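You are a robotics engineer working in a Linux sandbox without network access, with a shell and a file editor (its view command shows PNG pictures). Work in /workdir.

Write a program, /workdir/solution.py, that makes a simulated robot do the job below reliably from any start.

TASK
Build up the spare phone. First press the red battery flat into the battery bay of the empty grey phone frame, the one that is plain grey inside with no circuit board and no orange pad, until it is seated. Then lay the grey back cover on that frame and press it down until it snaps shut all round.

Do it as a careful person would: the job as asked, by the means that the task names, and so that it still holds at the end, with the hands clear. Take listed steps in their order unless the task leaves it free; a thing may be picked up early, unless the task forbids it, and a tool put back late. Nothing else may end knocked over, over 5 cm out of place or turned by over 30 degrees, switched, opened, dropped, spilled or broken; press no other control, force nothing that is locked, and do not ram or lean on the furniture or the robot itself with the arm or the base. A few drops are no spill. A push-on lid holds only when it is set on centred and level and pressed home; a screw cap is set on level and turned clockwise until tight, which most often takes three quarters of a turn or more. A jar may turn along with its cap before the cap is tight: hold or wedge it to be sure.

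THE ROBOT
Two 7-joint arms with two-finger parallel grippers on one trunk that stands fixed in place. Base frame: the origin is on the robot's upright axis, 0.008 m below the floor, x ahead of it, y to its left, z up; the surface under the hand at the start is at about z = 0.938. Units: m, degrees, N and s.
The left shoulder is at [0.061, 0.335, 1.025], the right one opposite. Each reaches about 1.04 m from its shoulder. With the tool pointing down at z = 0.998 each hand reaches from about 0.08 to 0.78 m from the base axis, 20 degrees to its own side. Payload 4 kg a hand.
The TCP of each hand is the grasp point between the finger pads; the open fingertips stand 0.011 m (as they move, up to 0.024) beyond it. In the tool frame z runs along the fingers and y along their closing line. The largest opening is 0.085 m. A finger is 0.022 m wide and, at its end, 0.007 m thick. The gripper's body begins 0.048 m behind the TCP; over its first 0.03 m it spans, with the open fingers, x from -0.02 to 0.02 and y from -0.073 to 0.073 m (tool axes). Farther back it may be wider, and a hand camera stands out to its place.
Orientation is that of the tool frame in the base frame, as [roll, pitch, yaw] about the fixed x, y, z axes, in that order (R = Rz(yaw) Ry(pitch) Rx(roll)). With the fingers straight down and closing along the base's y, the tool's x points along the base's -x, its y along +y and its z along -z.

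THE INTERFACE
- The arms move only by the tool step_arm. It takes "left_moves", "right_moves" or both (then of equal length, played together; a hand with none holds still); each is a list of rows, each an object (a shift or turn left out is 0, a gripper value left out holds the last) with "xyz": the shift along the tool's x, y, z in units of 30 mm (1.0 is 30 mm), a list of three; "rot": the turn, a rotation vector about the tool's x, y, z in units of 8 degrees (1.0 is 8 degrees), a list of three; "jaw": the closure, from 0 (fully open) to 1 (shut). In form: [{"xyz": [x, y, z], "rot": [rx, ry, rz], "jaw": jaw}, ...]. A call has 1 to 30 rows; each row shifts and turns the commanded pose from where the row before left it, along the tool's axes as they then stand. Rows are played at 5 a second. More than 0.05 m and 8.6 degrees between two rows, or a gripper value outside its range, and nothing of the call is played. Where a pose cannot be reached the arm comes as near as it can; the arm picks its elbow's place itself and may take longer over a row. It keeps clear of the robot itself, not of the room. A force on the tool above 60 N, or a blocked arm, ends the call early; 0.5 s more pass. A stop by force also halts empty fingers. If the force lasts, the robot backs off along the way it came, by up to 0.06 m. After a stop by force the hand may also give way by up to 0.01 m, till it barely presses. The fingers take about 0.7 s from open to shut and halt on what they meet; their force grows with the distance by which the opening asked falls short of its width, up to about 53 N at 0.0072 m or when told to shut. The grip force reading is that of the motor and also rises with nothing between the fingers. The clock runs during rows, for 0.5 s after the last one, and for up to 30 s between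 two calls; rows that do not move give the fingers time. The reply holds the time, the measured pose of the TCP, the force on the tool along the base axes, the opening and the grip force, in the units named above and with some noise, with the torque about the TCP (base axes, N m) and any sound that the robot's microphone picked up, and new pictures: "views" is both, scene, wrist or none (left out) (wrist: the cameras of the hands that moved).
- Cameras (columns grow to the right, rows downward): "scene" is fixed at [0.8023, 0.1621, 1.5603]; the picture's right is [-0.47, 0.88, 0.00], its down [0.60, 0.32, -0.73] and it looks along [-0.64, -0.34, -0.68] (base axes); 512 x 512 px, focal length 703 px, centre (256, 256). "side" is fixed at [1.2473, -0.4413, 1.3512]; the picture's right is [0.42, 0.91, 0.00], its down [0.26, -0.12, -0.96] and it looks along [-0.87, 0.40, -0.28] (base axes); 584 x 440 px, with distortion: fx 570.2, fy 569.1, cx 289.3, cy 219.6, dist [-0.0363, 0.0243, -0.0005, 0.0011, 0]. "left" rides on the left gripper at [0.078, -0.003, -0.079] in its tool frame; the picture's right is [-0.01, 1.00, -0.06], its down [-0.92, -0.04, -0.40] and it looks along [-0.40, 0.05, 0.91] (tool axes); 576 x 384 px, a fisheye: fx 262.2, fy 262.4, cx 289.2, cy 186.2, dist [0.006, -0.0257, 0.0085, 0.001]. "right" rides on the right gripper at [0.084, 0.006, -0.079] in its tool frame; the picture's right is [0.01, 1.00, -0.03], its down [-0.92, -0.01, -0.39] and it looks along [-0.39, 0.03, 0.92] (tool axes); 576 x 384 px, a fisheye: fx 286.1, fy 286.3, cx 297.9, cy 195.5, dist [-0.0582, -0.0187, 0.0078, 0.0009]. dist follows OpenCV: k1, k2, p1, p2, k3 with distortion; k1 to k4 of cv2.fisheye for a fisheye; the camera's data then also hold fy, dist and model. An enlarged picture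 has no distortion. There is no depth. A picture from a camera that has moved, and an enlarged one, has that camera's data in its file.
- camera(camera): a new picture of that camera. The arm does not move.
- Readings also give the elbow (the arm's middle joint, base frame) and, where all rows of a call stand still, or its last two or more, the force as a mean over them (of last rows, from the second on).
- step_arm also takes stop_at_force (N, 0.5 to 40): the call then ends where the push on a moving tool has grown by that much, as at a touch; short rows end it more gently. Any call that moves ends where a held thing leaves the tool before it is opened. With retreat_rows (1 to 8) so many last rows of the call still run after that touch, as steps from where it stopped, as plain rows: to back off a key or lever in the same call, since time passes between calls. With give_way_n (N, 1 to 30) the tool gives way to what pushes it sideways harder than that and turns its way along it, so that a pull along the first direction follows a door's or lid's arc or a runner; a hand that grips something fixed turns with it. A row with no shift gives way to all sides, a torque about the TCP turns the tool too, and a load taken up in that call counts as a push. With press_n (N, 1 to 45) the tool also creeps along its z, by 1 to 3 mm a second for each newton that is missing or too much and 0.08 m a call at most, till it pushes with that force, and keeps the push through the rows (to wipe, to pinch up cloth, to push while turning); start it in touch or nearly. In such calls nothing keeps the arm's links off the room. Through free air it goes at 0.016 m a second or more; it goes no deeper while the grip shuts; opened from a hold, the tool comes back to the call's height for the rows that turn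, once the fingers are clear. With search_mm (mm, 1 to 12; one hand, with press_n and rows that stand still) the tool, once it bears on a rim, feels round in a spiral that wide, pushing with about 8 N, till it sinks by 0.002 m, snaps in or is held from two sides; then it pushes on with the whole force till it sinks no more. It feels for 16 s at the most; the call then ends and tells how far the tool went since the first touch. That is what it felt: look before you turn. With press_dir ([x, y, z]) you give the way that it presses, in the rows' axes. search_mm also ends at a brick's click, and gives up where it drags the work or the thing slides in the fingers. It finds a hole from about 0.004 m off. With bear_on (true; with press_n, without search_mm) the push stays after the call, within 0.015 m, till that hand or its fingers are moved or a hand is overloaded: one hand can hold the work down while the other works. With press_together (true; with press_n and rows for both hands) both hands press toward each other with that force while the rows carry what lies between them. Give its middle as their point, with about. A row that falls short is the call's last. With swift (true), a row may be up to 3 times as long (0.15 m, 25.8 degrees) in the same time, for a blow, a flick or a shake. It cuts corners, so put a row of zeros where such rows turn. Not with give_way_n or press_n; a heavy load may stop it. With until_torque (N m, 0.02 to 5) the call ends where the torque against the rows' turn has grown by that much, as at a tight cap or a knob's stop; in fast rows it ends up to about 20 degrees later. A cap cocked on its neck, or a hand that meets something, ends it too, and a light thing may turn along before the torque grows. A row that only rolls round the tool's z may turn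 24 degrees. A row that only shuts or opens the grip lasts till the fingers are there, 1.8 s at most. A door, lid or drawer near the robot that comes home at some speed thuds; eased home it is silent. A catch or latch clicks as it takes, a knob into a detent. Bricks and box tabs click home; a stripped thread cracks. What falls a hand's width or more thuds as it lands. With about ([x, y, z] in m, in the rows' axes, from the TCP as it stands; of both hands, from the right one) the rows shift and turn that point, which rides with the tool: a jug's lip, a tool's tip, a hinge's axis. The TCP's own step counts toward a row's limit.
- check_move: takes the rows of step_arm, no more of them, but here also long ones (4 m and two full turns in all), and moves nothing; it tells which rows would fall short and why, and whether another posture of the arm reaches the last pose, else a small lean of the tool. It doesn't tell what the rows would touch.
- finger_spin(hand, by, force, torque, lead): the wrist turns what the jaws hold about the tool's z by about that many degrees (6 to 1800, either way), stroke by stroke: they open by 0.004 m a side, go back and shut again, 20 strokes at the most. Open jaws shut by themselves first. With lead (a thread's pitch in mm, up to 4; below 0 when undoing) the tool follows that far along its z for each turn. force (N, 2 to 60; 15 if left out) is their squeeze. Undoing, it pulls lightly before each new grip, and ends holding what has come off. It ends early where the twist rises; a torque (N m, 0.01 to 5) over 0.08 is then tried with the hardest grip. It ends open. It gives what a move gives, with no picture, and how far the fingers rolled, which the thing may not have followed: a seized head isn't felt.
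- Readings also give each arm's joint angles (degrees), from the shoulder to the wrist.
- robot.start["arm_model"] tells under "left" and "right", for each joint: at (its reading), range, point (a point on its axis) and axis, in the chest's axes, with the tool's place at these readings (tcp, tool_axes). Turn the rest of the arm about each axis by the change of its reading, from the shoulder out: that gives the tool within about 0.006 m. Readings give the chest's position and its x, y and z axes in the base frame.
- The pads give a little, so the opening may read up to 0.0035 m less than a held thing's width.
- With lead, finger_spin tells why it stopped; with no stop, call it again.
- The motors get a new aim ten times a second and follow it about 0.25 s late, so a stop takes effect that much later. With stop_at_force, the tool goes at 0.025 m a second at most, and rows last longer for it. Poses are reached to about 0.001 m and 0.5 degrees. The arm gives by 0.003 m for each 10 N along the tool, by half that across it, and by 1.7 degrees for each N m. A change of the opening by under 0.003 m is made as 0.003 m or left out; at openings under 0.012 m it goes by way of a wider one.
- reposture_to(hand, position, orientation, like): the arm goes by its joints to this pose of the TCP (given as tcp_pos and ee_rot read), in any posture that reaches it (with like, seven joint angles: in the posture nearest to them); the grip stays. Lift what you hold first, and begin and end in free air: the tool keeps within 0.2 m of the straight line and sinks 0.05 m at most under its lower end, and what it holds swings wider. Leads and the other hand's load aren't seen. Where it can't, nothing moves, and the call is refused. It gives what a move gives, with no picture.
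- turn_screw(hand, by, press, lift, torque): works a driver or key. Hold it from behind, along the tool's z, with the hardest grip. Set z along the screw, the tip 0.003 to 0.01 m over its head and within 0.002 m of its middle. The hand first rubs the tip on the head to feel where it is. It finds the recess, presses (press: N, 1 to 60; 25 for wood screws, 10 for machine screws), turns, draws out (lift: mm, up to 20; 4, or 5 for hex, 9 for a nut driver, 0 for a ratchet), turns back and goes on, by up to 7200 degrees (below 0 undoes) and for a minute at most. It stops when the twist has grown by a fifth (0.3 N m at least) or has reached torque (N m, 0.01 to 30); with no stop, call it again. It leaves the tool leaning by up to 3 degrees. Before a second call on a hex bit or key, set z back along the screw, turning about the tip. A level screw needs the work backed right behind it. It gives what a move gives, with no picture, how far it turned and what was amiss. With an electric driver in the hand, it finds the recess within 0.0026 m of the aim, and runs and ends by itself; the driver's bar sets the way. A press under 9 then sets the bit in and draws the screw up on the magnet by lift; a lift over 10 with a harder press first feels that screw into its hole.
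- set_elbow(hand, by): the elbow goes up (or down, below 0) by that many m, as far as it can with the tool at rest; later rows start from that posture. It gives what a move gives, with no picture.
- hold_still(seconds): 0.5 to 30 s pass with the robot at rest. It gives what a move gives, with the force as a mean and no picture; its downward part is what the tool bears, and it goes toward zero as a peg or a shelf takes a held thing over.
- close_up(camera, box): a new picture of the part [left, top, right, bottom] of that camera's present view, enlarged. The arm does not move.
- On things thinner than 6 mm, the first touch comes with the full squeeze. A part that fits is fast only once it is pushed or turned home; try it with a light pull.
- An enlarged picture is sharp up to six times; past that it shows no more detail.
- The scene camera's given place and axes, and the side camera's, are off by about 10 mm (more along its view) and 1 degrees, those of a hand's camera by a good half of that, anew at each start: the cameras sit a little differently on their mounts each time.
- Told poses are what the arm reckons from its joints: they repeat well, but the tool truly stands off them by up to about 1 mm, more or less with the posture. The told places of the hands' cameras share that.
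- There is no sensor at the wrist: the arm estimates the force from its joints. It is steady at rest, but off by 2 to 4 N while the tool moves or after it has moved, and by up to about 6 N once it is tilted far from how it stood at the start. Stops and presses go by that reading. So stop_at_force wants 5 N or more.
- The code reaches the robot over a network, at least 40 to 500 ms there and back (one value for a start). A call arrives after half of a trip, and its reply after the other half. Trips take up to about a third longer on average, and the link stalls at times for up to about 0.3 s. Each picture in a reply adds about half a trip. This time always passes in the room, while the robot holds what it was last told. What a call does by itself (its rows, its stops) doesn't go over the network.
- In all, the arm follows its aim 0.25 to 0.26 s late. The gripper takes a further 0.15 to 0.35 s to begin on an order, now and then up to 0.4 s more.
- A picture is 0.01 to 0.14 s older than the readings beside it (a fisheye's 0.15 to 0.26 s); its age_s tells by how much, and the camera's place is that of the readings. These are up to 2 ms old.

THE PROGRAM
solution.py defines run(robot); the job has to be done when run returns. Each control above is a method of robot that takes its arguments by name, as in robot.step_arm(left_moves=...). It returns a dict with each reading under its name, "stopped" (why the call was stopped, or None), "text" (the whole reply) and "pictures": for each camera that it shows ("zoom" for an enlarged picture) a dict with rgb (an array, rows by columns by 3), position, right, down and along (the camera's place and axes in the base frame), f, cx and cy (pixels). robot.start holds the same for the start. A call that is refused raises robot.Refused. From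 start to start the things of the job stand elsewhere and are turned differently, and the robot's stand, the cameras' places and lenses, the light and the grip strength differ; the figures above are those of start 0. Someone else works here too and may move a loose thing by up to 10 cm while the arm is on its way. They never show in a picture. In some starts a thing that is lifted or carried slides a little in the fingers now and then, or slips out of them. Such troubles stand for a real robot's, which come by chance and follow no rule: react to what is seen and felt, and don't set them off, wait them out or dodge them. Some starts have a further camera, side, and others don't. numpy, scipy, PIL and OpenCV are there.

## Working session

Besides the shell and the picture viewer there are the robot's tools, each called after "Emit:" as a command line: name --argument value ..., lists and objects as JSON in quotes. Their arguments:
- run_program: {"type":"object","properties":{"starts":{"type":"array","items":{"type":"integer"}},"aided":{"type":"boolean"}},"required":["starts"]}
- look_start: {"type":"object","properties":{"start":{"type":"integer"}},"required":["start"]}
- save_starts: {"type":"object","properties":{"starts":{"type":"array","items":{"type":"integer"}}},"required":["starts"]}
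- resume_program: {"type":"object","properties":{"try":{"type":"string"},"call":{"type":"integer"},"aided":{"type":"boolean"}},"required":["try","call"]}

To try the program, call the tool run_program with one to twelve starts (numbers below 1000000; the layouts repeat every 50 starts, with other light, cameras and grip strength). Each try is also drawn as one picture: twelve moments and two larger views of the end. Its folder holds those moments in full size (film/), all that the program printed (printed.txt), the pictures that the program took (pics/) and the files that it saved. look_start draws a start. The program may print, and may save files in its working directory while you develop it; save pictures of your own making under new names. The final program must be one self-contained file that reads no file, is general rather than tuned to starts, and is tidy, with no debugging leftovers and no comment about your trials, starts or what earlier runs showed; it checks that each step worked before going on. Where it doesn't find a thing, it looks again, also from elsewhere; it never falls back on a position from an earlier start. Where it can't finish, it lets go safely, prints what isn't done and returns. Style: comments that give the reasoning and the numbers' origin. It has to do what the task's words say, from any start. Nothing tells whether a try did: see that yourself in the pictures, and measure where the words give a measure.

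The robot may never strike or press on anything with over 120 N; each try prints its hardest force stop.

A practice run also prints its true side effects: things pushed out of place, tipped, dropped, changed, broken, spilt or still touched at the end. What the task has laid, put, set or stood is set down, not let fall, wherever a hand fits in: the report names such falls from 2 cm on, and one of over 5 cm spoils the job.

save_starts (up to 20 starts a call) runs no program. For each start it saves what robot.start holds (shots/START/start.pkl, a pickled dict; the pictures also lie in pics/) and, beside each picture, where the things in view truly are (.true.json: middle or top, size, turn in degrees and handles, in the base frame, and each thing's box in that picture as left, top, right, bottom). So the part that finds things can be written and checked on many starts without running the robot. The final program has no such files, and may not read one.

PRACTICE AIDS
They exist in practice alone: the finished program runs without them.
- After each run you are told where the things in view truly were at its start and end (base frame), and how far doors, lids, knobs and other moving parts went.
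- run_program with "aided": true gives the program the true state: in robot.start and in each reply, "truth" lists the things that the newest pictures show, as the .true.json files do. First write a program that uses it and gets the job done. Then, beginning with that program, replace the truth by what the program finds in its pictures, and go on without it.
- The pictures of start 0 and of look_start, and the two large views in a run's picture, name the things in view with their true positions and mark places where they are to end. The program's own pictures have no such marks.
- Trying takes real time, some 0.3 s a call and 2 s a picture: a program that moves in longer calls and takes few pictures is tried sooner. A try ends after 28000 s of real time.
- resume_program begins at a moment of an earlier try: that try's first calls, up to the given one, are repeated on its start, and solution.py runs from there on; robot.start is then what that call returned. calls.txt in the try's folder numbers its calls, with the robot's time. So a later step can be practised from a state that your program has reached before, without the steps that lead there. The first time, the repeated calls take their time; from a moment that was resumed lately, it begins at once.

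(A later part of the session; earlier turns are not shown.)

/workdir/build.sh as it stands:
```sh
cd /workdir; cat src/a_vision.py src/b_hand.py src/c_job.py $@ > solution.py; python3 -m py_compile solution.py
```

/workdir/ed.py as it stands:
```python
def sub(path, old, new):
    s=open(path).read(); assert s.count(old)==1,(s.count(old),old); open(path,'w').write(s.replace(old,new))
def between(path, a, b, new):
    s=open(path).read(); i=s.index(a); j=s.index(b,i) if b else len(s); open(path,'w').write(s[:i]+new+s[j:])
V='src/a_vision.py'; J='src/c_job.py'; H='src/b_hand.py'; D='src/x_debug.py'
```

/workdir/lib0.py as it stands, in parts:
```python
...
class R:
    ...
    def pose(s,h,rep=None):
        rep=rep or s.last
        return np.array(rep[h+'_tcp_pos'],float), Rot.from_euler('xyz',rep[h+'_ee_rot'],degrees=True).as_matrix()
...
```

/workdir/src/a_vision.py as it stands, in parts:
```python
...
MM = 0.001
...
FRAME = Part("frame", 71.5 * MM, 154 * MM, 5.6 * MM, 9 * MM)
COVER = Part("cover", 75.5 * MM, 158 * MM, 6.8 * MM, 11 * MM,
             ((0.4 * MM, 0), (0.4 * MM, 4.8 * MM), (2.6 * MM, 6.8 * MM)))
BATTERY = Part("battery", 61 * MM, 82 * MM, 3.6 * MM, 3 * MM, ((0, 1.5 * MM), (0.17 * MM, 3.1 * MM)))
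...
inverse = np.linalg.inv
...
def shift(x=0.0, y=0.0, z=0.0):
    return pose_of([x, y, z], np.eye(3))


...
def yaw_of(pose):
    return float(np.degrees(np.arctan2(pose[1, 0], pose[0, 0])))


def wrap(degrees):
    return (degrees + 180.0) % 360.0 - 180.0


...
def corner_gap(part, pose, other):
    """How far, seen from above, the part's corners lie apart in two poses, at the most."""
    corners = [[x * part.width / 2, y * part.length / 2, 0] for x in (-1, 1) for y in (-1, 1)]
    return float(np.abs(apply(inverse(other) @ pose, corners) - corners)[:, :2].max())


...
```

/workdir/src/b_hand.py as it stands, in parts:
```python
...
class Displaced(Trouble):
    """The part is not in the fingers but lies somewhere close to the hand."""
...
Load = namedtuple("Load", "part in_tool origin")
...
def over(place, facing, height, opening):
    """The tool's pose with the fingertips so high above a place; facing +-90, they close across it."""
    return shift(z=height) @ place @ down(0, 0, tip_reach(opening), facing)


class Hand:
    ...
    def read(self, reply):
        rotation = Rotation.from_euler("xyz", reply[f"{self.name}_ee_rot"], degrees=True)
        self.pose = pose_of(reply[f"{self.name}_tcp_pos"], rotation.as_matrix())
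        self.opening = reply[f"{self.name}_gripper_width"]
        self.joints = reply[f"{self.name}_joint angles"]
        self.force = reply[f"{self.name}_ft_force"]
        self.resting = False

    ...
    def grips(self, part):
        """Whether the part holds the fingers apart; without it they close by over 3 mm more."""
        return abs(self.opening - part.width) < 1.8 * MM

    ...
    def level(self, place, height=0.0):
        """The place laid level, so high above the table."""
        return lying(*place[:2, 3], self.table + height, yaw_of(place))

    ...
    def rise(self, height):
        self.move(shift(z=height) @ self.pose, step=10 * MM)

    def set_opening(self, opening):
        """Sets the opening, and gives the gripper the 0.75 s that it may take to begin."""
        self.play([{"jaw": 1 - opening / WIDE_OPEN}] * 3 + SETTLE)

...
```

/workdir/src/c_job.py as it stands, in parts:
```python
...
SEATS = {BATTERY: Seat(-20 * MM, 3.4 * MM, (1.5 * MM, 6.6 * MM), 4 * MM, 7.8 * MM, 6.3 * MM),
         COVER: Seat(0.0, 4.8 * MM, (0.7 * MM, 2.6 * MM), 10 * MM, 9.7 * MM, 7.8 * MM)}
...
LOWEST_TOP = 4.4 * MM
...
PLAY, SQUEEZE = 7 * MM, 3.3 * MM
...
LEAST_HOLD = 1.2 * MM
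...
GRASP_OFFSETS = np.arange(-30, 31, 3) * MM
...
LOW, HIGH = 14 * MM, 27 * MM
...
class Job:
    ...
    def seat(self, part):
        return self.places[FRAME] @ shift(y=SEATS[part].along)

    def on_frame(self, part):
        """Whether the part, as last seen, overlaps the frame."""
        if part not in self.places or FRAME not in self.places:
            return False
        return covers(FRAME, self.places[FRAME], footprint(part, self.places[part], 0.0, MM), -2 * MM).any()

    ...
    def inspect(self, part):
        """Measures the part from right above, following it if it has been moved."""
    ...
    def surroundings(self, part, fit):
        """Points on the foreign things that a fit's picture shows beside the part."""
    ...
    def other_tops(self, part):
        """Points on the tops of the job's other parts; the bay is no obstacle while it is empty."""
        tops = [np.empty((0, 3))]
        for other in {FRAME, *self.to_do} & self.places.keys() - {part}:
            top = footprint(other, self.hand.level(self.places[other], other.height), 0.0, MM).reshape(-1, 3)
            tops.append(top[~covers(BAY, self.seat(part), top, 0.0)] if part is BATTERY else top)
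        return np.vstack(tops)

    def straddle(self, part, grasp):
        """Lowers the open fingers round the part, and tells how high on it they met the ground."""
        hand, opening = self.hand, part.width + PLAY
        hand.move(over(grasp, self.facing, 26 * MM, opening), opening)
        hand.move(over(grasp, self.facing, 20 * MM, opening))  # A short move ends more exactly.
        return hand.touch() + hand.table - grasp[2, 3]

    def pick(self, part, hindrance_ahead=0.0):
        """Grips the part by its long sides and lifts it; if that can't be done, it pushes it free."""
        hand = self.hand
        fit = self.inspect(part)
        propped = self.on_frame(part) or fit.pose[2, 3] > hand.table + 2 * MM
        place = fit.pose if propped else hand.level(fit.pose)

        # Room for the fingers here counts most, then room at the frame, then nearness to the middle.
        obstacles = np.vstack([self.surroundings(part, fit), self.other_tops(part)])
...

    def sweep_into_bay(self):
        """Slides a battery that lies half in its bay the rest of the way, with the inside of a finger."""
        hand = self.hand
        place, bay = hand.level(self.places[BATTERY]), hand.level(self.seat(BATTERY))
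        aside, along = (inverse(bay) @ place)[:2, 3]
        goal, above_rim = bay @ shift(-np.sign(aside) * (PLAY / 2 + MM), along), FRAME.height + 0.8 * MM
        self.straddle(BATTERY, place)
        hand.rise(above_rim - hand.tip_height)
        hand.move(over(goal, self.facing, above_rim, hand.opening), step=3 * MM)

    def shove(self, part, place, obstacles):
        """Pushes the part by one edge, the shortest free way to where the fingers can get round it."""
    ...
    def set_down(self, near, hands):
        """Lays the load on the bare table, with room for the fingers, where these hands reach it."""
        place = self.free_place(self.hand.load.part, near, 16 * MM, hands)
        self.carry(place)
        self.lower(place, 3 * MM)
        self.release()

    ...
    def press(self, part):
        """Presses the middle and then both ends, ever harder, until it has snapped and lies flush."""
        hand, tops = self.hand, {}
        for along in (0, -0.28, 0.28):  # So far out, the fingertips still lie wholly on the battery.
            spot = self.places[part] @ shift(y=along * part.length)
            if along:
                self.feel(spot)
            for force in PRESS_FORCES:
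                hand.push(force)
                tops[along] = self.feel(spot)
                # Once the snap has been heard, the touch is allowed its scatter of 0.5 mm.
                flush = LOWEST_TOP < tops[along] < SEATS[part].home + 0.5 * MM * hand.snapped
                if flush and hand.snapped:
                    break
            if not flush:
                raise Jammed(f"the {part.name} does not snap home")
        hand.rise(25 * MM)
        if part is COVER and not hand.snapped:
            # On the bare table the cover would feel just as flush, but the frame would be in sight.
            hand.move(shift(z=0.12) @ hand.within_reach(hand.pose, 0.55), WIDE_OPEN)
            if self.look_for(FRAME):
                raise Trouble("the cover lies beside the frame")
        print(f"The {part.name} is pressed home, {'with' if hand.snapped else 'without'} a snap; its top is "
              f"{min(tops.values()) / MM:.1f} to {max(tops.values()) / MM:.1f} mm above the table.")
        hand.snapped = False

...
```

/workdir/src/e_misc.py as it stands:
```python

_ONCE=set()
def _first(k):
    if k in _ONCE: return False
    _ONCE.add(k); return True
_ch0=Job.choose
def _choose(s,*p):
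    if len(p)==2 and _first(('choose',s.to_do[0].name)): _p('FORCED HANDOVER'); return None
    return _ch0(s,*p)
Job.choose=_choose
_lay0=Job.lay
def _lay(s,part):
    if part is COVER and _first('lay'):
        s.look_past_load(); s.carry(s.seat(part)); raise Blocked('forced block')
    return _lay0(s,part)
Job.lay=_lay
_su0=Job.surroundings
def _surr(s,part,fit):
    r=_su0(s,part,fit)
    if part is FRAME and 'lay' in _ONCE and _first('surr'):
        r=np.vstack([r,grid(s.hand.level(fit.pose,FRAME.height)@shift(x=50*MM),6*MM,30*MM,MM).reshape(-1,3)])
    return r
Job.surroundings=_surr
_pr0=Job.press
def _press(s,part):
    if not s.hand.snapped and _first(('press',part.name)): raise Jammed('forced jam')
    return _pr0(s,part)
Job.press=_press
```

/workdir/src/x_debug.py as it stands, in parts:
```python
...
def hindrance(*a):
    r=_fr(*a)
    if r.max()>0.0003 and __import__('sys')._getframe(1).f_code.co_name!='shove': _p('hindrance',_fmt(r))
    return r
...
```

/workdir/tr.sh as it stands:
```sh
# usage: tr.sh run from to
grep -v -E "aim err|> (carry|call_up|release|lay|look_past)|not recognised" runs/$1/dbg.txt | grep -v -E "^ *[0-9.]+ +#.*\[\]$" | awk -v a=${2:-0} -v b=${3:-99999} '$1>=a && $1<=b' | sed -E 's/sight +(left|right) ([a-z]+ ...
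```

Emit:
run_program --starts '[162,115,116,117,118,119]'

```text
start 162: the program ran to its end; ended at 911 s after 537 calls; force stops 0; side effects: none; picture: runs/035_start162/film.png
truly, at the start (base frame, m): spare phone frame middle [0.572, 0.218, 0.939], turned -1.0 degrees; red phone battery middle [0.483, 0.18, 0.938], turned 108.0 degrees; grey back cover middle [0.551, -0.159, 0.939], turned 168.0 degrees; scrap shield can middle [0.663, 0.181, 0.944], turned -143.0 degrees; scrap shield can middle [0.67, 0.198, 0.944], turned 97.0 degrees; steel scrap dish middle [0.672, 0.187, 0.945], turned 97.0 degrees; corroded green board middle [0.654, 0.316, 0.937], turned -178.0 degrees; scrap shield can middle [0.682, 0.183, 0.944], turned -23.0 degrees; cleaner start button middle [0.736, 0.29, 1.009], slid to -0.0 (shut 0.0, open 0.003); green phone battery middle [0.688, -0.032, 0.94], turned -127.0 degrees; battery bracket middle [0.7, -0.067, 0.943], turned to 0.0 degrees (shut 0.0, open 95.0); hot plate dial middle [0.768, 0.121, 0.994], turned to 0.0 degrees (shut 0.0, open 90.0); black phone under repair middle [0.703, -0.044, 0.939], turned -127.0 degrees
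truly, at the end (base frame, m): spare phone frame middle [0.49, 0.222, 0.939], turned -3.0 degrees; alcohol dispenser dish middle [0.726, -0.438, 1.021], slid to -0.0 (shut 0.0, open 0.005); alcohol dispenser middle [0.726, -0.438, 0.975], turned 87.0 degrees; grey back cover middle [0.49, 0.222, 0.94], turned -3.0 degrees; corroded green board middle [0.654, 0.316, 0.937], turned -178.0 degrees; red phone battery middle [0.489, 0.203, 0.94], turned -3.0 degrees; cleaner start button middle [0.736, 0.29, 1.009], slid to -0.0 (shut 0.0, open 0.003); curing lamp button middle [0.817, 0.462, 1.005], slid to -0.0 (shut 0.0, open 0.003); scrap shield can middle [0.67, 0.198, 0.944], turned 97.0 degrees; black back cover middle [0.739, -0.267, 0.94], turned -169.0 degrees; customer phone middle [0.739, -0.267, 0.939], turned -169.0 degrees; soldering iron lead middle [0.657, 0.759, 0.94]; scrap shield can middle [0.663, 0.181, 0.944], turned -143.0 degrees; steel scrap dish middle [0.672, 0.187, 0.945], turned 97.0 degrees; cleaner lid middle [0.844, 0.343, 1.031], turned to -0.0 degrees (shut 0.0, open 100.0)
truly, parts that move: cleaner start button slides from 0 (shut) to 3 (open) mm: -0 at the start, -0 to -0 on the way, -0 at the end; battery bracket turns from 0 (shut) to 95 (open) degrees: 0 at the start, 0 to 0 on the way, 0 at the end; hot plate dial turns from 0 (shut) to 90 (open) degrees: 0 at the start, 0 to 0 on the way, 0 at the end; alcohol dispenser dish slides from 0 (shut) to 5 (open) mm: -0 at the start, -0 to -0 on the way, -0 at the end; cleaner lid turns from 0 (shut) to 100 (open) degrees: -0 at the start, -0 to -0 on the way, -0 at the end; curing lamp button slides from 0 (shut) to 3 (open) mm: -0 at the start, -0 to -0 on the way, -0 at the end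; curing lamp tray slides from 0 (shut) to 175 (open) mm: 0 at the start, 0 to 0 on the way, 0 at the end; phone power key slides from 0 (shut) to 1 (open) mm: -0 at the start, -0 to -0 on the way, -0 at the end
Looking again: the battery slipped out of the fingers.
Looking again: the battery slipped out of the fingers.
Looking again: the battery slipped out of the fingers.
The battery is pressed home, with a snap; its top is 5.6 to 5.9 mm above the table.
Looking again: the cover slipped out of the fingers.
Looking again: the cover slipped out of the fingers.
Looking again: the cover slipped out of the fingers.
Looking again: the cover was laid down to be gripped anew.
Looking again: the cover slipped out of the fingers.
Looking again: the cover was laid down to be gripped anew.
Looking again: the frame is no longer where it was.
Looking again: the cover was laid down to be gripped anew.
Looking again: the cover slipped out of the fingers.
Looking again: the cover slipped out of the fingers.
Looking again: the cover was laid down to be gripped anew.
The cover is pressed home, with a snap; its top is 7.2 to 7.4 mm above the table.

start 115: the program ran to its end; ended at 692 s after 465 calls; force stops 0; side effects: none; picture: runs/035_start115/film.png
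truly, at the start (base frame, m): spare phone frame middle [0.494, 0.066, 0.936], turned -159.0 degrees; red phone battery middle [0.446, 0.183, 0.935], turned 109.0 degrees; grey back cover middle [0.483, -0.142, 0.936], turned 172.0 degrees; scrap shield can middle [0.6, 0.213, 0.941], turned 164.0 degrees; steel scrap dish middle [0.61, 0.21, 0.942], turned 44.0 degrees; scrap shield can middle [0.613, 0.2, 0.941], turned -76.0 degrees; scrap shield can middle [0.618, 0.218, 0.941], turned 44.0 degrees; corroded green board middle [0.622, 0.323, 0.934], turned -174.0 degrees; cleaner start button middle [0.71, 0.29, 1.006], slid to -0.0 (shut 0.0, open 0.003); hot plate dial middle [0.732, 0.119, 0.991], turned to 0.0 degrees (shut 0.0, open 90.0); battery bracket middle [0.667, -0.068, 0.94], turned to 0.0 degrees (shut 0.0, open 95.0); green phone battery middle [0.663, -0.031, 0.937], turned -140.0 degrees; black phone under repair middle [0.676, -0.047, 0.936], turned -140.0 degrees; black back cover middle [0.674, -0.279, 0.937], turned 179.0 degrees; customer phone middle [0.674, -0.279, 0.936], turned 179.0 degrees
truly, at the end (base frame, m): spare phone frame middle [0.53, 0.037, 0.936], turned -160.0 degrees; alcohol dispenser dish middle [0.679, -0.419, 1.018], slid to -0.0 (shut 0.0, open 0.005); alcohol dispenser middle [0.679, -0.419, 0.972], turned 104.0 degrees; corroded green board middle [0.622, 0.323, 0.934], turned -174.0 degrees; cleaner start button middle [0.71, 0.29, 1.006], slid to -0.0 (shut 0.0, open 0.003); scrap shield can middle [0.6, 0.213, 0.941], turned 164.0 degrees; black back cover middle [0.674, -0.279, 0.937], turned 179.0 degrees; customer phone middle [0.674, -0.279, 0.936], turned 179.0 degrees; scrap shield can middle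 [0.618, 0.218, 0.941], turned 44.0 degrees; steel scrap dish middle [0.61, 0.21, 0.942], turned 44.0 degrees; scrap shield can middle [0.613, 0.2, 0.941], turned -76.0 degrees; cleaner lid middle [0.82, 0.336, 1.028], turned to -0.0 degrees (shut 0.0, open 100.0); soldering iron lead middle [0.636, 0.757, 0.937]; ultrasonic cleaner middle [0.795, 0.334, 0.979], turned -87.0 degrees
truly, parts that move: cleaner start button slides from 0 (shut) to 3 (open) mm: -0 at the start, -0 to -0 on the way, -0 at the end; hot plate dial turns from 0 (shut) to 90 (open) degrees: 0 at the start, 0 to 0 on the way, 0 at the end; battery bracket turns from 0 (shut) to 95 (open) degrees: 0 at the start, 0 to 0 on the way, 0 at the end; alcohol dispenser dish slides from 0 (shut) to 5 (open) mm: -0 at the start, -0 to -0 on the way, -0 at the end; phone power key slides from 0 (shut) to 1 (open) mm: -0 at the start, -0 to -0 on the way, -0 at the end; curing lamp button slides from 0 (shut) to 3 (open) mm: -0 at the start, -0 to -0 on the way, -0 at the end; cleaner lid turns from 0 (shut) to 100 (open) degrees: -0 at the start, -0 to -0 on the way, -0 at the end
Looking again: the battery slipped out of the fingers.
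Looking again: the battery was laid down to be gripped anew.
Looking again: the battery slipped out of the fingers.
Looking again: the battery was laid down to be gripped anew.
Looking again: the battery slipped out of the fingers.
The battery is pressed home, with a snap; its top is 5.8 to 6.0 mm above the table.
Looking again: the cover slipped out of the fingers.
Looking again: the cover slipped out of the fingers.
Looking again: the cover was laid down to be gripped anew.
Looking again: the cover slipped out of the fingers.
Looking again: the cover was laid down to be gripped anew.
Looking again: the cover slipped out of the fingers.
Looking again: the cover slipped out of the fingers.
Looking again: the cover slipped out of the fingers.
Looking again: the cover was laid down to be gripped anew.
The cover is pressed home, with a snap; its top is 7.5 to 7.6 mm above the table.

start 116: the program ran to its end; ended at 946 s after 488 calls; force stops 0; side effects: none; picture: runs/035_start116/film.png
truly, at the start (base frame, m): spare phone frame middle [0.519, 0.016, 0.925], turned -169.0 degrees; red phone battery middle [0.504, 0.172, 0.924], turned 101.0 degrees; grey back cover middle [0.52, -0.163, 0.926], turned -161.0 degrees; scrap shield can middle [0.641, 0.146, 0.93], turned 121.0 degrees; scrap shield can middle [0.642, 0.127, 0.93], turned -119.0 degrees; steel scrap dish middle [0.647, 0.136, 0.932], turned 121.0 degrees; scrap shield can middle [0.658, 0.136, 0.93], turned 1.0 degrees; corroded green board middle [0.687, 0.291, 0.923], turned 166.0 degrees; phone power key middle [0.669, -0.324, 0.925], slid to -0.0 (shut 0.0, open 0.001); cleaner start button middle [0.772, 0.257, 0.995], slid to -0.0 (shut 0.0, open 0.003); battery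 bracket middle [0.695, -0.106, 0.929], turned to 0.0 degrees (shut 0.0, open 95.0); black back cover middle [0.706, -0.303, 0.926], turned -178.0 degrees; green phone battery middle [0.689, -0.07, 0.926], turned -138.0 degrees; customer phone middle [0.706, -0.303, 0.925], turned -178.0 degrees; hot plate dial middle [0.786, 0.085, 0.98], turned to 0.0 degrees (shut 0.0, open 90.0); black phone under repair middle [0.703, -0.084, 0.926], turned -138.0 degrees
truly, at the end (base frame, m): spare phone frame middle [0.536, 0.019, 0.925], turned -169.0 degrees; alcohol dispenser dish middle [0.691, -0.438, 1.008], slid to -0.0 (shut 0.0, open 0.005); alcohol dispenser middle [0.691, -0.438, 0.961], turned 65.0 degrees; corroded green board middle [0.687, 0.291, 0.923], turned 166.0 degrees; black back cover middle [0.706, -0.303, 0.926], turned -178.0 degrees; customer phone middle [0.706, -0.303, 0.925], turned -178.0 degrees; cleaner start button middle [0.772, 0.257, 0.995], slid to -0.0 (shut 0.0, open 0.003)
truly, parts that move: phone power key slides from 0 (shut) to 1 (open) mm: -0 at the start, -0 to -0 on the way, -0 at the end; cleaner start button slides from 0 (shut) to 3 (open) mm: -0 at the start, -0 to -0 on the way, -0 at the end; battery bracket turns from 0 (shut) to 95 (open) degrees: 0 at the start, 0 to 0 on the way, 0 at the end; hot plate dial turns from 0 (shut) to 90 (open) degrees: 0 at the start, 0 to 0 on the way, 0 at the end; alcohol dispenser dish slides from 0 (shut) to 5 (open) mm: -0 at the start, -0 to -0 on the way, -0 at the end
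Looking again: the battery slipped out of the fingers.
Looking again: the battery slipped out of the fingers.
Looking again: the battery slipped out of the fingers.
The battery is pressed home, with a snap; its top is 5.3 to 5.5 mm above the table.
Looking again: the cover slipped out of the fingers.
Looking again: the cover slipped out of the fingers.
Looking again: the cover was laid down to be gripped anew.
Looking again: the cover slipped out of the fingers.
Looking again: the cover was laid down to be gripped anew.
Looking again: the cover slipped out of the fingers.
Looking again: the cover was laid down to be gripped anew.
Looking again: the cover slipped out of the fingers.
Looking again: the cover was laid down to be gripped anew.
Looking again: the cover slipped out of the fingers.
Looking again: the cover was laid down to be gripped anew.
The cover is pressed home, with a snap; its top is 7.1 to 7.3 mm above the table.

start 117: the program ran to its end; ended at 720 s after 459 calls; force stops 0; side effects: none; picture: runs/035_start117/film.png
truly, at the start (base frame, m): spare phone frame middle [0.352, -0.057, 0.943], turned 174.0 degrees; grey back cover middle [0.446, -0.094, 0.944], turned 176.0 degrees; red phone battery middle [0.414, 0.219, 0.942], turned 100.0 degrees; black back cover middle [0.648, -0.232, 0.944], turned -179.0 degrees; customer phone middle [0.648, -0.232, 0.943], turned -179.0 degrees; scrap shield can middle [0.543, 0.223, 0.948], turned 149.0 degrees; scrap shield can middle [0.552, 0.207, 0.948], turned -91.0 degrees; steel scrap dish middle [0.552, 0.218, 0.95], turned 149.0 degrees; battery bracket middle [0.626, -0.034, 0.947], turned to 0.0 degrees (shut 0.0, open 95.0); scrap shield can middle [0.562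, 0.223, 0.948], turned 29.0 degrees; green phone battery middle [0.617, 0.002, 0.944], turned -133.0 degrees; black phone under repair middle [0.631, -0.011, 0.943], turned -133.0 degrees; alcohol dispenser dish middle [0.644, -0.422, 1.026], slid to -0.0 (shut 0.0, open 0.005); alcohol dispenser middle [0.644, -0.422, 0.979], turned 123.0 degrees; coin vibration motor middle [0.745, -0.15, 0.954], turned -173.0 degrees; small steel strip middle [0.762, -0.148, 0.954], turned -173.0 degrees
truly, at the end (base frame, m): spare phone frame middle [0.35, -0.059, 0.943], turned 174.0 degrees; alcohol dispenser dish middle [0.644, -0.422, 1.026], slid to -0.0 (shut 0.0, open 0.005); alcohol dispenser middle [0.644, -0.422, 0.979], turned 123.0 degrees; corroded green board middle [0.583, 0.374, 0.941], turned -157.0 degrees; cleaner start button middle [0.678, 0.33, 1.013], slid to -0.0 (shut 0.0, open 0.003); scrap shield can middle [0.543, 0.223, 0.948], turned 149.0 degrees; steel scrap dish middle [0.552, 0.218, 0.95], turned 149.0 degrees; phone power key middle [0.611, -0.253, 0.943], slid to -0.0 (shut 0.0, open 0.001); cleaner lid middle [0.788, 0.377, 1.036], turned to -0.0 degrees (shut 0.0, open 100.0); ultrasonic cleaner middle [0.762, 0.376, 0.986], turned -86.0 degrees; black back cover middle [0.648, -0.232, 0.944], turned -179.0 degrees; customer phone middle [0.648, -0.232, 0.943], turned -179.0 degrees; soldering iron lead middle [0.601, 0.797, 0.944]; hot plate dial middle [0.701, 0.159, 0.998], turned to 0.0 degrees (shut 0.0, open 90.0)
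truly, parts that move: battery bracket turns from 0 (shut) to 95 (open) degrees: 0 at the start, 0 to 0 on the way, 0 at the end; alcohol dispenser dish slides from 0 (shut) to 5 (open) mm: -0 at the start, -0 to -0 on the way, -0 at the end; hot plate dial turns from 0 (shut) to 90 (open) degrees: 0 at the start, 0 to 0 on the way, 0 at the end; cleaner start button slides from 0 (shut) to 3 (open) mm: -0 at the start, -0 to -0 on the way, -0 at the end; bracket screw turns from 0 (shut) to 720 (open) degrees: 0 at the start, 0 to 0 on the way, 0 at the end; curing lamp button slides from 0 (shut) to 3 (open) mm: -0 at the start, -0 to -0 on the way, -0 at the end; cleaner lid turns from 0 (shut) to 100 (open) degrees: -0 at the start, -0 to -0 on the way, -0 at the end; curing lamp tray slides from 0 (shut) to 175 (open) mm: 0 at the start, 0 to 0 on the way, 0 at the end
Looking again: the battery slipped out of the fingers.
Looking again: the battery slipped out of the fingers.
The battery is pressed home, with a snap; its top is 5.8 to 5.8 mm above the table.
Looking again: the cover slipped out of the fingers.
Looking again: the cover was laid down to be gripped anew.
Looking again: the cover slipped out of the fingers.
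Looking again: the cover was laid down to be gripped anew.
Looking again: the cover slipped out of the fingers.
Looking again: the cover was laid down to be gripped anew.
Looking again: the cover slipped out of the fingers.
Looking again: the cover slipped out of the fingers.
Looking again: the cover was laid down to be gripped anew.
Looking again: the cover slipped out of the fingers.
Looking again: the cover was laid down to be gripped anew.
The cover is pressed home, with a snap; its top is 7.3 to 7.4 mm above the table.

start 118: the program ran to its end; ended at 773 s after 518 calls; force stops 0; side effects: none; picture: runs/035_start118/film.png
truly, at the start (base frame, m): spare phone frame middle [0.433, 0.09, 0.94], turned 106.0 degrees; red phone battery middle [0.438, 0.21, 0.939], turned 88.0 degrees; grey back cover middle [0.506, -0.108, 0.941], turned 173.0 degrees; scrap shield can middle [0.615, 0.201, 0.946], turned 173.0 degrees; steel scrap dish middle [0.626, 0.2, 0.947], turned 53.0 degrees; scrap shield can middle [0.633, 0.209, 0.946], turned 53.0 degrees; scrap shield can middle [0.631, 0.19, 0.946], turned -67.0 degrees; corroded green board middle [0.614, 0.375, 0.938], turned 175.0 degrees; cleaner start button middle [0.703, 0.338, 1.01], slid to -0.0 (shut 0.0, open 0.003); hot plate dial middle [0.735, 0.169, 0.995], turned to 0.0 degrees (shut 0.0, open 90.0); battery bracket middle [0.662, 0.002, 0.944], turned to 0.0 degrees (shut 0.0, open 95.0); black phone under repair middle [0.685, 0.001, 0.941], turned 147.0 degrees; green phone battery middle [0.695, 0.018, 0.941], turned 147.0 degrees; black back cover middle [0.698, -0.236, 0.941], turned -160.0 degrees; customer phone middle [0.698, -0.236, 0.94], turned -160.0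 degrees
truly, at the end (base frame, m): spare phone frame middle [0.438, 0.087, 0.94], turned 106.0 degrees; corroded green board middle [0.614, 0.375, 0.938], turned 175.0 degrees; alcohol dispenser dish middle [0.722, -0.37, 1.023], slid to -0.0 (shut 0.0, open 0.005); cleaner start button middle [0.703, 0.338, 1.01], slid to -0.0 (shut 0.0, open 0.003); alcohol dispenser middle [0.722, -0.37, 0.976], turned 110.0 degrees; phone power key middle [0.669, -0.268, 0.94], slid to -0.0 (shut 0.0, open 0.001); cleaner lid middle [0.81, 0.391, 1.033], turned to -0.0 degrees (shut 0.0, open 100.0); scrap shield can middle [0.615, 0.201, 0.946], turned 173.0 degrees; scrap shield can middle [0.633, 0.209, 0.946], turned 53.0 degrees; ultrasonic cleaner middle [0.785, 0.388, 0.983], turned -83.0 degrees; steel scrap dish middle [0.626, 0.2, 0.947], turned 53.0 degrees; scrap shield can middle [0.631, 0.19, 0.946], turned -67.0 degrees; black back cover middle [0.698, -0.236, 0.941], turned -160.0 degrees; customer phone middle [0.698, -0.236, 0.94], turned -160.0 degrees; soldering iron lead middle [0.602, 0.8, 0.941]
truly, parts that move: cleaner start button slides from 0 (shut) to 3 (open) mm: -0 at the start, -0 to -0 on the way, -0 at the end; hot plate dial turns from 0 (shut) to 90 (open) degrees: 0 at the start, 0 to 0 on the way, 0 at the end; battery bracket turns from 0 (shut) to 95 (open) degrees: 0 at the start, 0 to 0 on the way, 0 at the end; alcohol dispenser dish slides from 0 (shut) to 5 (open) mm: -0 at the start, -0 to -0 on the way, -0 at the end; curing lamp button slides from 0 (shut) to 3 (open) mm: -0 at the start, -0 to -0 on the way, -0 at the end; cleaner lid turns from 0 (shut) to 100 (open) degrees: -0 at the start, -0 to -0 on the way, -0 at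 the end; phone power key slides from 0 (shut) to 1 (open) mm: -0 at the start, -0 to -0 on the way, -0 at the end
Looking again: the battery slipped out of the fingers.
Looking again: the battery was laid down to be gripped anew.
Looking again: the battery slipped out of the fingers.
Looking again: the battery was laid down to be gripped anew.
Looking again: the battery slipped out of the fingers.
Looking again: the battery was laid down to be gripped anew.
The battery is pressed home, with a snap; its top is 5.7 to 5.8 mm above the table.
Looking again: the cover slipped out of the fingers.
Looking again: the cover slipped out of the fingers.
Looking again: the cover was laid down to be gripped anew.
Looking again: the cover slipped out of the fingers.
Looking again: the cover slipped out of the fingers.
Looking again: the cover was laid down to be gripped anew.
Looking again: the cover slipped out of the fingers.
Looking again: the cover was laid down to be gripped anew.
Looking again: the cover slipped out of the fingers.
Looking again: the cover slipped out of the fingers.
Looking again: the cover was laid down to be gripped anew.
The cover is pressed home, with a snap; its top is 7.8 to 8.2 mm above the table.

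start 119: the program ran to its end; ended at 643 s after 413 calls; force stops 0; side effects: none; picture: runs/035_start119/film.png
truly, at the start (base frame, m): spare phone frame middle [0.485, 0.065, 0.924], turned -165.0 degrees; red phone battery middle [0.452, 0.193, 0.923], turned 78.0 degrees; grey back cover middle [0.496, -0.138, 0.925], turned -170.0 degrees; scrap shield can middle [0.616, 0.17, 0.93], turned -135.0 degrees; scrap shield can middle [0.621, 0.189, 0.93], turned 105.0 degrees; steel scrap dish middle [0.624, 0.178, 0.931], turned 105.0 degrees; scrap shield can middle [0.635, 0.176, 0.93], turned -15.0 degrees; battery bracket middle [0.636, -0.034, 0.928], turned to 0.0 degrees (shut 0.0, open 95.0); corroded green board middle [0.632, 0.334, 0.923], turned -178.0 degrees; cleaner start button middle [0.719, 0.292, 0.994], slid to -0.0 (shut 0.0, open 0.003); black back cover middle [0.686, -0.269, 0.925], turned -179.0 degrees; black phone under repair middle [0.658, -0.041, 0.925], turned 134.0 degrees; customer phone middle [0.686, -0.269, 0.924], turned -179.0 degrees; hot plate dial middle [0.739, 0.121, 0.979], turned to 0.0 degrees (shut 0.0, open 90.0); green phone battery middle [0.673, -0.027, 0.925], turned 134.0 degrees; black spudger middle [0.762, -0.098, 0.924], turned 88.0 degrees
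truly, at the end (base frame, m): spare phone frame middle [0.422, 0.041, 0.924], turned -161.0 degrees; alcohol dispenser dish middle [0.713, -0.456, 1.007], slid to -0.0 (shut 0.0, open 0.005); alcohol dispenser middle [0.713, -0.456, 0.96], turned 110.0 degrees; corroded green board middle [0.632, 0.334, 0.923], turned -178.0 degrees; cleaner start button middle [0.719, 0.292, 0.994], slid to -0.0 (shut 0.0, open 0.003); black back cover middle [0.686, -0.269, 0.925], turned -179.0 degrees; customer phone middle [0.686, -0.269, 0.924], turned -179.0 degrees; scrap shield can middle [0.621, 0.189, 0.93], turned 105.0 degrees; steel scrap dish middle [0.624, 0.178, 0.931], turned 105.0 degrees; scrap shield can middle [0.616, 0.17, 0.93], turned -135.0 degrees; scrap shield can middle [0.635, 0.176, 0.93], turned -15.0 degrees; ultrasonic cleaner middle [0.805, 0.336, 0.968], turned -87.0 degrees; soldering iron lead middle [0.652, 0.76, 0.925]
truly, parts that move: battery bracket turns from 0 (shut) to 95 (open) degrees: 0 at the start, 0 to 0 on the way, 0 at the end; cleaner start button slides from 0 (shut) to 3 (open) mm: -0 at the start, -0 to -0 on the way, -0 at the end; hot plate dial turns from 0 (shut) to 90 (open) degrees: 0 at the start, 0 to 0 on the way, 0 at the end; bracket screw turns from 0 (shut) to 720 (open) degrees: 0 at the start, 0 to 0 on the way, 0 at the end; alcohol dispenser dish slides from 0 (shut) to 5 (open) mm: -0 at the start, -0 to -0 on the way, -0 at the end; cleaner lid turns from 0 (shut) to 100 (open) degrees: -0 at the start, -0 to -0 on the way, -0 at the end
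Looking again: the battery slipped out of the fingers.
Looking again: the battery had to be pushed to a better place.
The battery is pressed home, with a snap; its top is 5.7 to 5.8 mm above the table.
Looking again: the cover slipped out of the fingers.
Looking again: the cover slipped out of the fingers.
Looking again: the cover was laid down to be gripped anew.
Looking again: the cover slipped out of the fingers.
Looking again: the cover was laid down to be gripped anew.
Looking again: the cover slipped out of the fingers.
Looking again: the cover was laid down to be gripped anew.
Looking again: the cover slipped out of the fingers.
Looking again: the cover was laid down to be gripped anew.
Looking again: the cover slipped out of the fingers.
Looking again: the cover was laid down to be gripped anew.
The cover is pressed home, with a snap; its top is 7.4 to 7.7 mm above the table.
```

```bash
cd /workdir && sh tr.sh 035_start118 690 | cut -c1-150; grep -E "touch|mount" runs/035_start118/dbg.txt | tr '\n' ';' | cut -c1-1500; echo; grep -B22 -A12 -m1 "frame is no longer" runs/035_start162/dbg.txt | grep -v -E "aim err|not recog" | cut -c1-170
```

```text
 695.9 touch 0.53
 699.1 closed 75.6 tips 1.04
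 702.6 check_load change [ 0.16 -0.31 -0.56] [-0.09 -0.03 -0.16]
 702.6 see left frame -> Fit(1.00 [436.43 87.36 936.42 y105.59 t0.11])
 709.7       landed -0.78 -0.22 5.45 yaw -0.16
 709.7 lower  [436.43 87.36 936.42 y105.59 t0.11] 0.35 -> 5.45
 719.3       landed -0.26 0.13 1.05 yaw -0.16
 719.3 lower  [436.43 87.36 936.42 y105.59 t0.11] 0.35 -> 1.05
 725.2 see left cover -> Fit(0.97 [436.09 87.45 938.07 y105.30 t0.55])
 725.2 see left frame -> None
 733.8 feel  [436.09 87.45 938.07 y105.30 t0.55] -> 8.90
 733.8 rests_in_seat  cover -> True
 733.8 > press  cover
 736.4    #498 step_arm 20 [0.4366, 0.0875, 0.968] [-2.2, 1.0, 19.7] 0.0 [31.7, 22.7, -1.3, 93.0, 0.6, 63.9, -48.8] ['heard: snap']
 741.1 feel  [436.09 87.45 938.07 y105.30 t0.55] -> 7.90
 746.2 feel  [478.76 99.13 938.02 y105.30 t0.55] -> 7.80
 753.3 feel  [478.76 99.13 938.02 y105.30 t0.55] -> 7.80
 758.6 feel  [393.42 75.78 938.13 y105.30 t0.55] -> 7.90
 765.6 feel  [393.42 75.78 938.13 y105.30 t0.55] -> 8.20
 767.2 PRINT The cover is pressed home, with a snap; its top is 7.8 to 8.2 mm above the table.
 773.2 cpu 28.908864032
  46.0 touch -6.10;  58.0 touch -5.80;  60.0 mount [-1.19 -0.8   6.64] [-0.08  0.28  0.23] ([432.46 89.97 936.90 y106.26 t0.00] 0.09);  73.7 touch 0.40; 100.7 touch 2.00; 130.4 touch 0.50; 157.8 touch 1.80; 186.9 touch 0.40; 213.8 touch 2.40; 244.5 touch 0.30; 320.4 touch 0.33; 350.2 touch 3.23; 376.2 touch 3.25; 405.8 touch 0.43; 440.6 touch 5.13; 477.2 touch 0.43; 508.7 touch 0.53; 537.0 touch 3.25; 566.5 touch 0.43; 590.1 touch 0.43; 620.4 touch 2.53; 669.5 touch -0.21; 680.4 touch 0.39; 682.4 mount [-1.05 -1.02  6.9 ] [-0.12  0.19  0.41] ([436.06 87.39 936.70 y105.57 t0.00] 0.11); 695.9 touch 0.53;

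 528.2 > pick  cover 0.00
 532.5 sight  left cover [586.09 190.21 941.48 y-9.37 t0.31] -> Fit(0.78 [586.14 189.96 941.42 y-9.34 t0.26])
 532.5 hindrance [0 0 0 0 0 3 6 6 6 6 6 6 6 6 6 6 6 6 6 6 6]
 542.5 touch 0.53
 546.2 closed 75.6 tips 1.34
 547.7 free_place  cover [586.14 189.96 941.42 y-9.34 t0.26] 16.00 (left) -> [490.14 221.96 934.70 y-9.34 t0.00]
 547.7 > carry  [490.14 221.96 934.70 y-9.34 t0.00]
 555.7       landed -0.48 -0.39 0.61 yaw 0.04
 555.7 lower  [490.14 221.96 934.70 y-9.34 t0.00] 3.00 -> 0.61
 555.7 > release 
 559.8 PRINT Looking again: the cover was laid down to be gripped anew.
 562.5 sight  left cover [489.61 221.65 935.31 y-9.30 t0.40] -> Fit(0.84 [490.39 222.71 940.87 y-8.89 t0.25])
 562.5 > call_up  (left -90) frame
 566.8 sight  left frame [586.58 189.84 934.81 y-1.20 t0.10] -> None
 566.8 sight  left frame [499.08 217.34 940.00 y171.00 t0.00] -> None
 566.8 sight  left frame [691.58 169.84 940.00 y54.00 t0.00] -> None
 566.8 sight  left frame [506.58 177.34 929.40 y84.00 t0.00] -> None
 566.8 PRINT Looking again: the frame is no longer where it was.
 566.8 > survey 
 578.6 sight  left frame [496.45 223.56 934.70 y171.00 t0.00] -> None
 578.6 sight  left frame [528.95 263.56 934.70 y84.00 t0.00] -> None
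 578.6 sight  left frame [448.95 186.06 934.70 y81.00 t0.00] -> None
 578.6 sight  right frame [733.59 -267.28 935.70 y12.00 t0.00] -> None
 578.6 sight  right frame [758.59 -362.28 935.70 y99.00 t0.00] -> None
```

```bash
cd /workdir && cat > /tmp/e.py <<'E'
exec(open('ed.py').read())
sub(J,'''                # Once the snap has been heard, the touch is allowed its scatter of 0.5 mm.
                flush = LOWEST_TOP < tops[along] < SEATS[part].home + 0.5 * MM * hand.snapped
''','''                home = SEATS[part].home
                if hand.snapped:  # The arm may read high; the ends have to match the middle within 0.5 mm.
                    home = max(home, tops[0]) + 0.5 * MM
                flush = LOWEST_TOP < tops[along] < home
''')
between(J,"    def pick(self","    def sweep_into_bay",'''    def grip(self, part, place, grasp, propped):
        """Closes the fingers on the part and lifts it; tells whether they got hold of it."""
        # The parts are so thin that the fingers feel for the ground and close half a millimetre above it.
        hand = self.hand
        foot = ground = self.straddle(part, grasp)
        if ground > SEATS[part].wall - LEAST_HOLD:
            return False
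        if propped:
            # A propped part is taken at its height as seen. But where the frame's edges run beside the
            # cover's, that height is unsure; the frame, 4 mm narrower, then slips out of a deep grip.
            alongside = part is COVER and abs(wrap(yaw_of(place) - yaw_of(self.places[FRAME]))) < 4
            foot = min(ground, 0.0) if alongside else 0.0
        hold = over(grasp, self.facing, max(ground, foot + 0.5 * MM), part.width)
        hand.rise(hold[2, 3] - hand.pose[2, 3])
        hand.set_opening(part.width - SQUEEZE)
        if not hand.grips(part):
            hand.rise(2 * MM)
            hand.set_opening(part.width + PLAY)
            return False
        hand.load, hand.snapped = Load(part, inverse(hold) @ shift(z=foot) @ place, place), False
        hand.rise(LOW - 4 * MM if propped else LOW)
        if propped and foot < -1 * MM:  # Fingers that reach below it would keep it out of its seat.
            self.set_down(place, [hand])
            raise Displaced(f"the {part.name} was laid down to be gripped anew")
        return True

    def pick(self, part, hindrance_ahead=0.0):
        """Takes the part up by its long sides; if that can't be done, it pushes it free."""
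        hand = self.hand
        fit = self.inspect(part)
        propped = self.on_frame(part) or fit.pose[2, 3] > hand.table + 2 * MM
        place = fit.pose if propped else hand.level(fit.pose)

        # Room for the fingers here counts most, then room at the frame, then nearness to the middle.
        obstacles = np.vstack([self.surroundings(part, fit), self.other_tops(part)])
        cost = 10 * hindrance(part, place, obstacles) + 2 * hindrance_ahead + np.abs(GRASP_OFFSETS) / 8
        if self.grip(part, place, place @ shift(y=GRASP_OFFSETS[cost.argmin()]), propped):
            return
        if part is BATTERY and corner_gap(part, place, self.seat(part)) < 16 * MM:
            self.sweep_into_bay()
        else:
            self.shove(part, place, obstacles)
        hand.rise(25 * MM)
        raise Displaced(f"the {part.name} had to be pushed to a better place")

''')
E
python3 /tmp/e.py; sh build.sh src/e_misc.py src/x_debug.py
```

```text
(no output)
```

Emit:
run_program --starts '[152,155,157]'

```text
start 152: the program ran to its end; ended at 587 s after 360 calls; force stops 0; side effects: none; picture: runs/036_start152/film.png
truly, at the start (base frame, m): spare phone frame middle [0.488, -0.079, 0.93], turned 113.0 degrees; red phone battery middle [0.532, 0.081, 0.929], turned 85.0 degrees; grey back cover middle [0.527, -0.242, 0.931], turned -165.0 degrees; scrap shield can middle [0.681, 0.0, 0.936], turned -151.0 degrees; scrap shield can middle [0.691, 0.017, 0.936], turned 89.0 degrees; steel scrap dish middle [0.691, 0.006, 0.937], turned 89.0 degrees; scrap shield can middle [0.7, 0.0, 0.936], turned -31.0 degrees; corroded green board middle [0.709, 0.198, 0.929], turned 162.0 degrees; cleaner start button middle [0.794, 0.151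, 1.001], slid to -0.0 (shut 0.0, open 0.003); phone power key middle [0.648, -0.408, 0.931], slid to -0.0 (shut 0.0, open 0.001); battery bracket middle [0.683, -0.187, 0.934], turned to 0.0 degrees (shut 0.0, open 95.0); hot plate dial middle [0.793, -0.022, 0.985], turned to 0.0 degrees (shut 0.0, open 90.0); black back cover middle [0.689, -0.396, 0.931], turned 168.0 degrees; customer phone middle [0.689, -0.396, 0.93], turned 168.0 degrees; black phone under repair middle [0.705, -0.18, 0.931], turned 168.0 degrees; green phone battery middle [0.709, -0.161, 0.931], turned 168.0 degrees
truly, at the end (base frame, m): spare phone frame middle [0.468, -0.088, 0.93], turned 113.0 degrees; alcohol dispenser dish middle [0.695, -0.567, 1.013], slid to -0.0 (shut 0.0, open 0.005); alcohol dispenser middle [0.695, -0.567, 0.967], turned 107.0 degrees; black back cover middle [0.689, -0.396, 0.931], turned 168.0 degrees; customer phone middle [0.689, -0.396, 0.93], turned 168.0 degrees
truly, parts that move: cleaner start button slides from 0 (shut) to 3 (open) mm: -0 at the start, -0 to -0 on the way, -0 at the end; phone power key slides from 0 (shut) to 1 (open) mm: -0 at the start, -0 to -0 on the way, -0 at the end; battery bracket turns from 0 (shut) to 95 (open) degrees: 0 at the start, 0 to 0 on the way, 0 at the end; hot plate dial turns from 0 (shut) to 90 (open) degrees: 0 at the start, 0 to 0 on the way, 0 at the end; alcohol dispenser dish slides from 0 (shut) to 5 (open) mm: -0 at the start, -0 to -0 on the way, -0 at the end; cleaner lid turns from 0 (shut) to 100 (open) degrees: -0 at the start, -0 to -0 on the way, -0 at the end; bracket screw turns from 0 (shut) to 720 (open) degrees: 0 at the start, 0 to 0 on the way, 0 at the end
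Looking again: forced jam.
Looking again: the battery had to be pushed to a better place.
The battery is pressed home, with a snap; its top is 5.5 to 5.8 mm above the table.
Looking again: there is no free place for the cover.
Looking again: forced block.
Looking again: the frame had to be pushed clear of what lies beside it.
Looking again: forced jam.
Looking again: the cover was laid down to be gripped anew.
The cover is pressed home, with a snap; its top is 7.7 to 7.7 mm above the table.

start 155: the program ran to its end; ended at 513 s after 290 calls; force stops 0; side effects: none; picture: runs/036_start155/film.png
truly, at the start (base frame, m): spare phone frame middle [0.511, -0.07, 0.929], turned 68.0 degrees; red phone battery middle [0.534, 0.083, 0.928], turned 91.0 degrees; scrap shield can middle [0.703, -0.001, 0.935], turned -165.0 degrees; scrap shield can middle [0.717, 0.012, 0.935], turned 75.0 degrees; steel scrap dish middle [0.714, 0.001, 0.936], turned 75.0 degrees; grey back cover middle [0.508, -0.239, 0.93], turned -176.0 degrees; scrap shield can middle [0.722, -0.006, 0.935], turned -45.0 degrees; corroded green board middle [0.724, 0.196, 0.928], turned 169.0 degrees; cleaner start button middle [0.803, 0.143, 1.0], slid to -0.0 (shut 0.0, open 0.003); hot plate dial middle [0.797, -0.03, 0.984], turned to 0.0 degrees (shut 0.0, open 90.0); green phone battery middle [0.712, -0.164, 0.93], turned 169.0 degrees; battery bracket middle [0.686, -0.19, 0.933], turned to 0.0 degrees (shut 0.0, open 95.0); black phone under repair middle [0.708, -0.183, 0.93], turned 169.0 degrees
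truly, at the end (base frame, m): spare phone frame middle [0.493, -0.06, 0.929], turned 68.0 degrees; alcohol dispenser dish middle [0.599, -0.587, 1.012], slid to -0.0 (shut 0.0, open 0.005); alcohol dispenser middle [0.599, -0.587, 0.965], turned 141.0 degrees; black back cover middle [0.675, -0.408, 0.93], turned -168.0 degrees; customer phone middle [0.675, -0.408, 0.929], turned -168.0 degrees; phone middle frame middle [0.807, -0.411, 0.939], turned 177.0 degrees
truly, parts that move: cleaner start button slides from 0 (shut) to 3 (open) mm: -0 at the start, -0 to -0 on the way, -0 at the end; hot plate dial turns from 0 (shut) to 90 (open) degrees: 0 at the start, 0 to 0 on the way, 0 at the end; battery bracket turns from 0 (shut) to 95 (open) degrees: 0 at the start, 0 to 0 on the way, 0 at the end; alcohol dispenser dish slides from 0 (shut) to 5 (open) mm: -0 at the start, -0 to -0 on the way, -0 at the end; cleaner lid turns from 0 (shut) to 100 (open) degrees: -0 at the start, -0 to -0 on the way, -0 at the end; bracket screw turns from 0 (shut) to 720 (open) degrees: 0 at the start, 0 to 0 on the way, 0 at the end
Looking again: forced jam.
Looking again: the battery had to be pushed to a better place.
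The battery is pressed home, with a snap; its top is 5.7 to 5.9 mm above the table.
Looking again: there is no free place for the cover.
Looking again: forced block.
Looking again: the frame had to be pushed clear of what lies beside it.
The cover is pressed home, with a snap; its top is 7.6 to 7.7 mm above the table.

start 157: the program ran to its end; ended at 604 s after 360 calls; force stops 0; side effects: none; picture: runs/036_start157/film.png
truly, at the start (base frame, m): spare phone frame middle [0.408, -0.032, 0.935], turned -54.0 degrees; red phone battery middle [0.448, 0.095, 0.934], turned 93.0 degrees; grey back cover middle [0.481, -0.228, 0.936], turned -171.0 degrees; scrap shield can middle [0.602, 0.101, 0.941], turned 127.0 degrees; steel scrap dish middle [0.608, 0.092, 0.942], turned 127.0 degrees; scrap shield can middle [0.619, 0.094, 0.941], turned 7.0 degrees; corroded green board middle [0.642, 0.226, 0.934], turned 172.0 degrees; cleaner start button middle [0.727, 0.195, 1.006], slid to -0.0 (shut 0.0, open 0.003); battery bracket middle [0.633, -0.126, 0.939], turned to 0.0 degrees (shut 0.0, open 95.0); black phone under repair middle [0.656, -0.132, 0.936], turned 136.0 degrees; hot plate dial middle [0.737, 0.022, 0.99], turned to 0.0 degrees (shut 0.0, open 90.0); green phone battery middle [0.669, -0.118, 0.936], turned 136.0 degrees
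truly, at the end (base frame, m): spare phone frame middle [0.43, -0.022, 0.935], turned -55.0 degrees; alcohol dispenser dish middle [0.637, -0.512, 1.018], slid to -0.0 (shut 0.0, open 0.005); alcohol dispenser middle [0.637, -0.512, 0.971], turned 97.0 degrees; black back cover middle [0.658, -0.374, 0.936], turned -171.0 degrees; customer phone middle [0.658, -0.374, 0.935], turned -171.0 degrees; soldering iron lead middle [0.686, 0.666, 0.937]; corroded green board middle [0.642, 0.226, 0.934], turned 172.0 degrees; blue opening pick middle [0.802, -0.45, 0.942], turned 109.0 degrees; phone middle frame middle [0.783, -0.356, 0.945], turned -178.0 degrees; cleaner start button middle [0.727, 0.195, 1.006], slid to -0.0 (shut 0.0, open 0.003); curing lamp button middle [0.829, 0.355, 1.002], slid to -0.0 (shut 0.0, open 0.003)
truly, parts that move: cleaner start button slides from 0 (shut) to 3 (open) mm: -0 at the start, -0 to -0 on the way, -0 at the end; battery bracket turns from 0 (shut) to 95 (open) degrees: 0 at the start, 0 to 0 on the way, 0 at the end; hot plate dial turns from 0 (shut) to 90 (open) degrees: 0 at the start, 0 to 0 on the way, 0 at the end; cleaner lid turns from 0 (shut) to 100 (open) degrees: -0 at the start, -0 to -0 on the way, -0 at the end; alcohol dispenser dish slides from 0 (shut) to 5 (open) mm: -0 at the start, -0 to -0 on the way, -0 at the end; curing lamp button slides from 0 (shut) to 3 (open) mm: -0 at the start, -0 to -0 on the way, -0 at the end; bracket screw turns from 0 (shut) to 720 (open) degrees: 0 at the start, 0 to 0 on the way, 0 at the end; phone power key slides from 0 (shut) to 1 (open) mm: -0 at the start, -0 to -0 on the way, -0 at the end
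Looking again: forced jam.
Looking again: the battery had to be pushed to a better place.
The battery is pressed home, with a snap; its top is 5.7 to 5.7 mm above the table.
Looking again: forced block.
Looking again: the frame had to be pushed clear of what lies beside it.
Looking again: forced jam.
Looking again: the cover was laid down to be gripped anew.
The cover is pressed home, with a snap; its top is 7.3 to 7.6 mm above the table.
```

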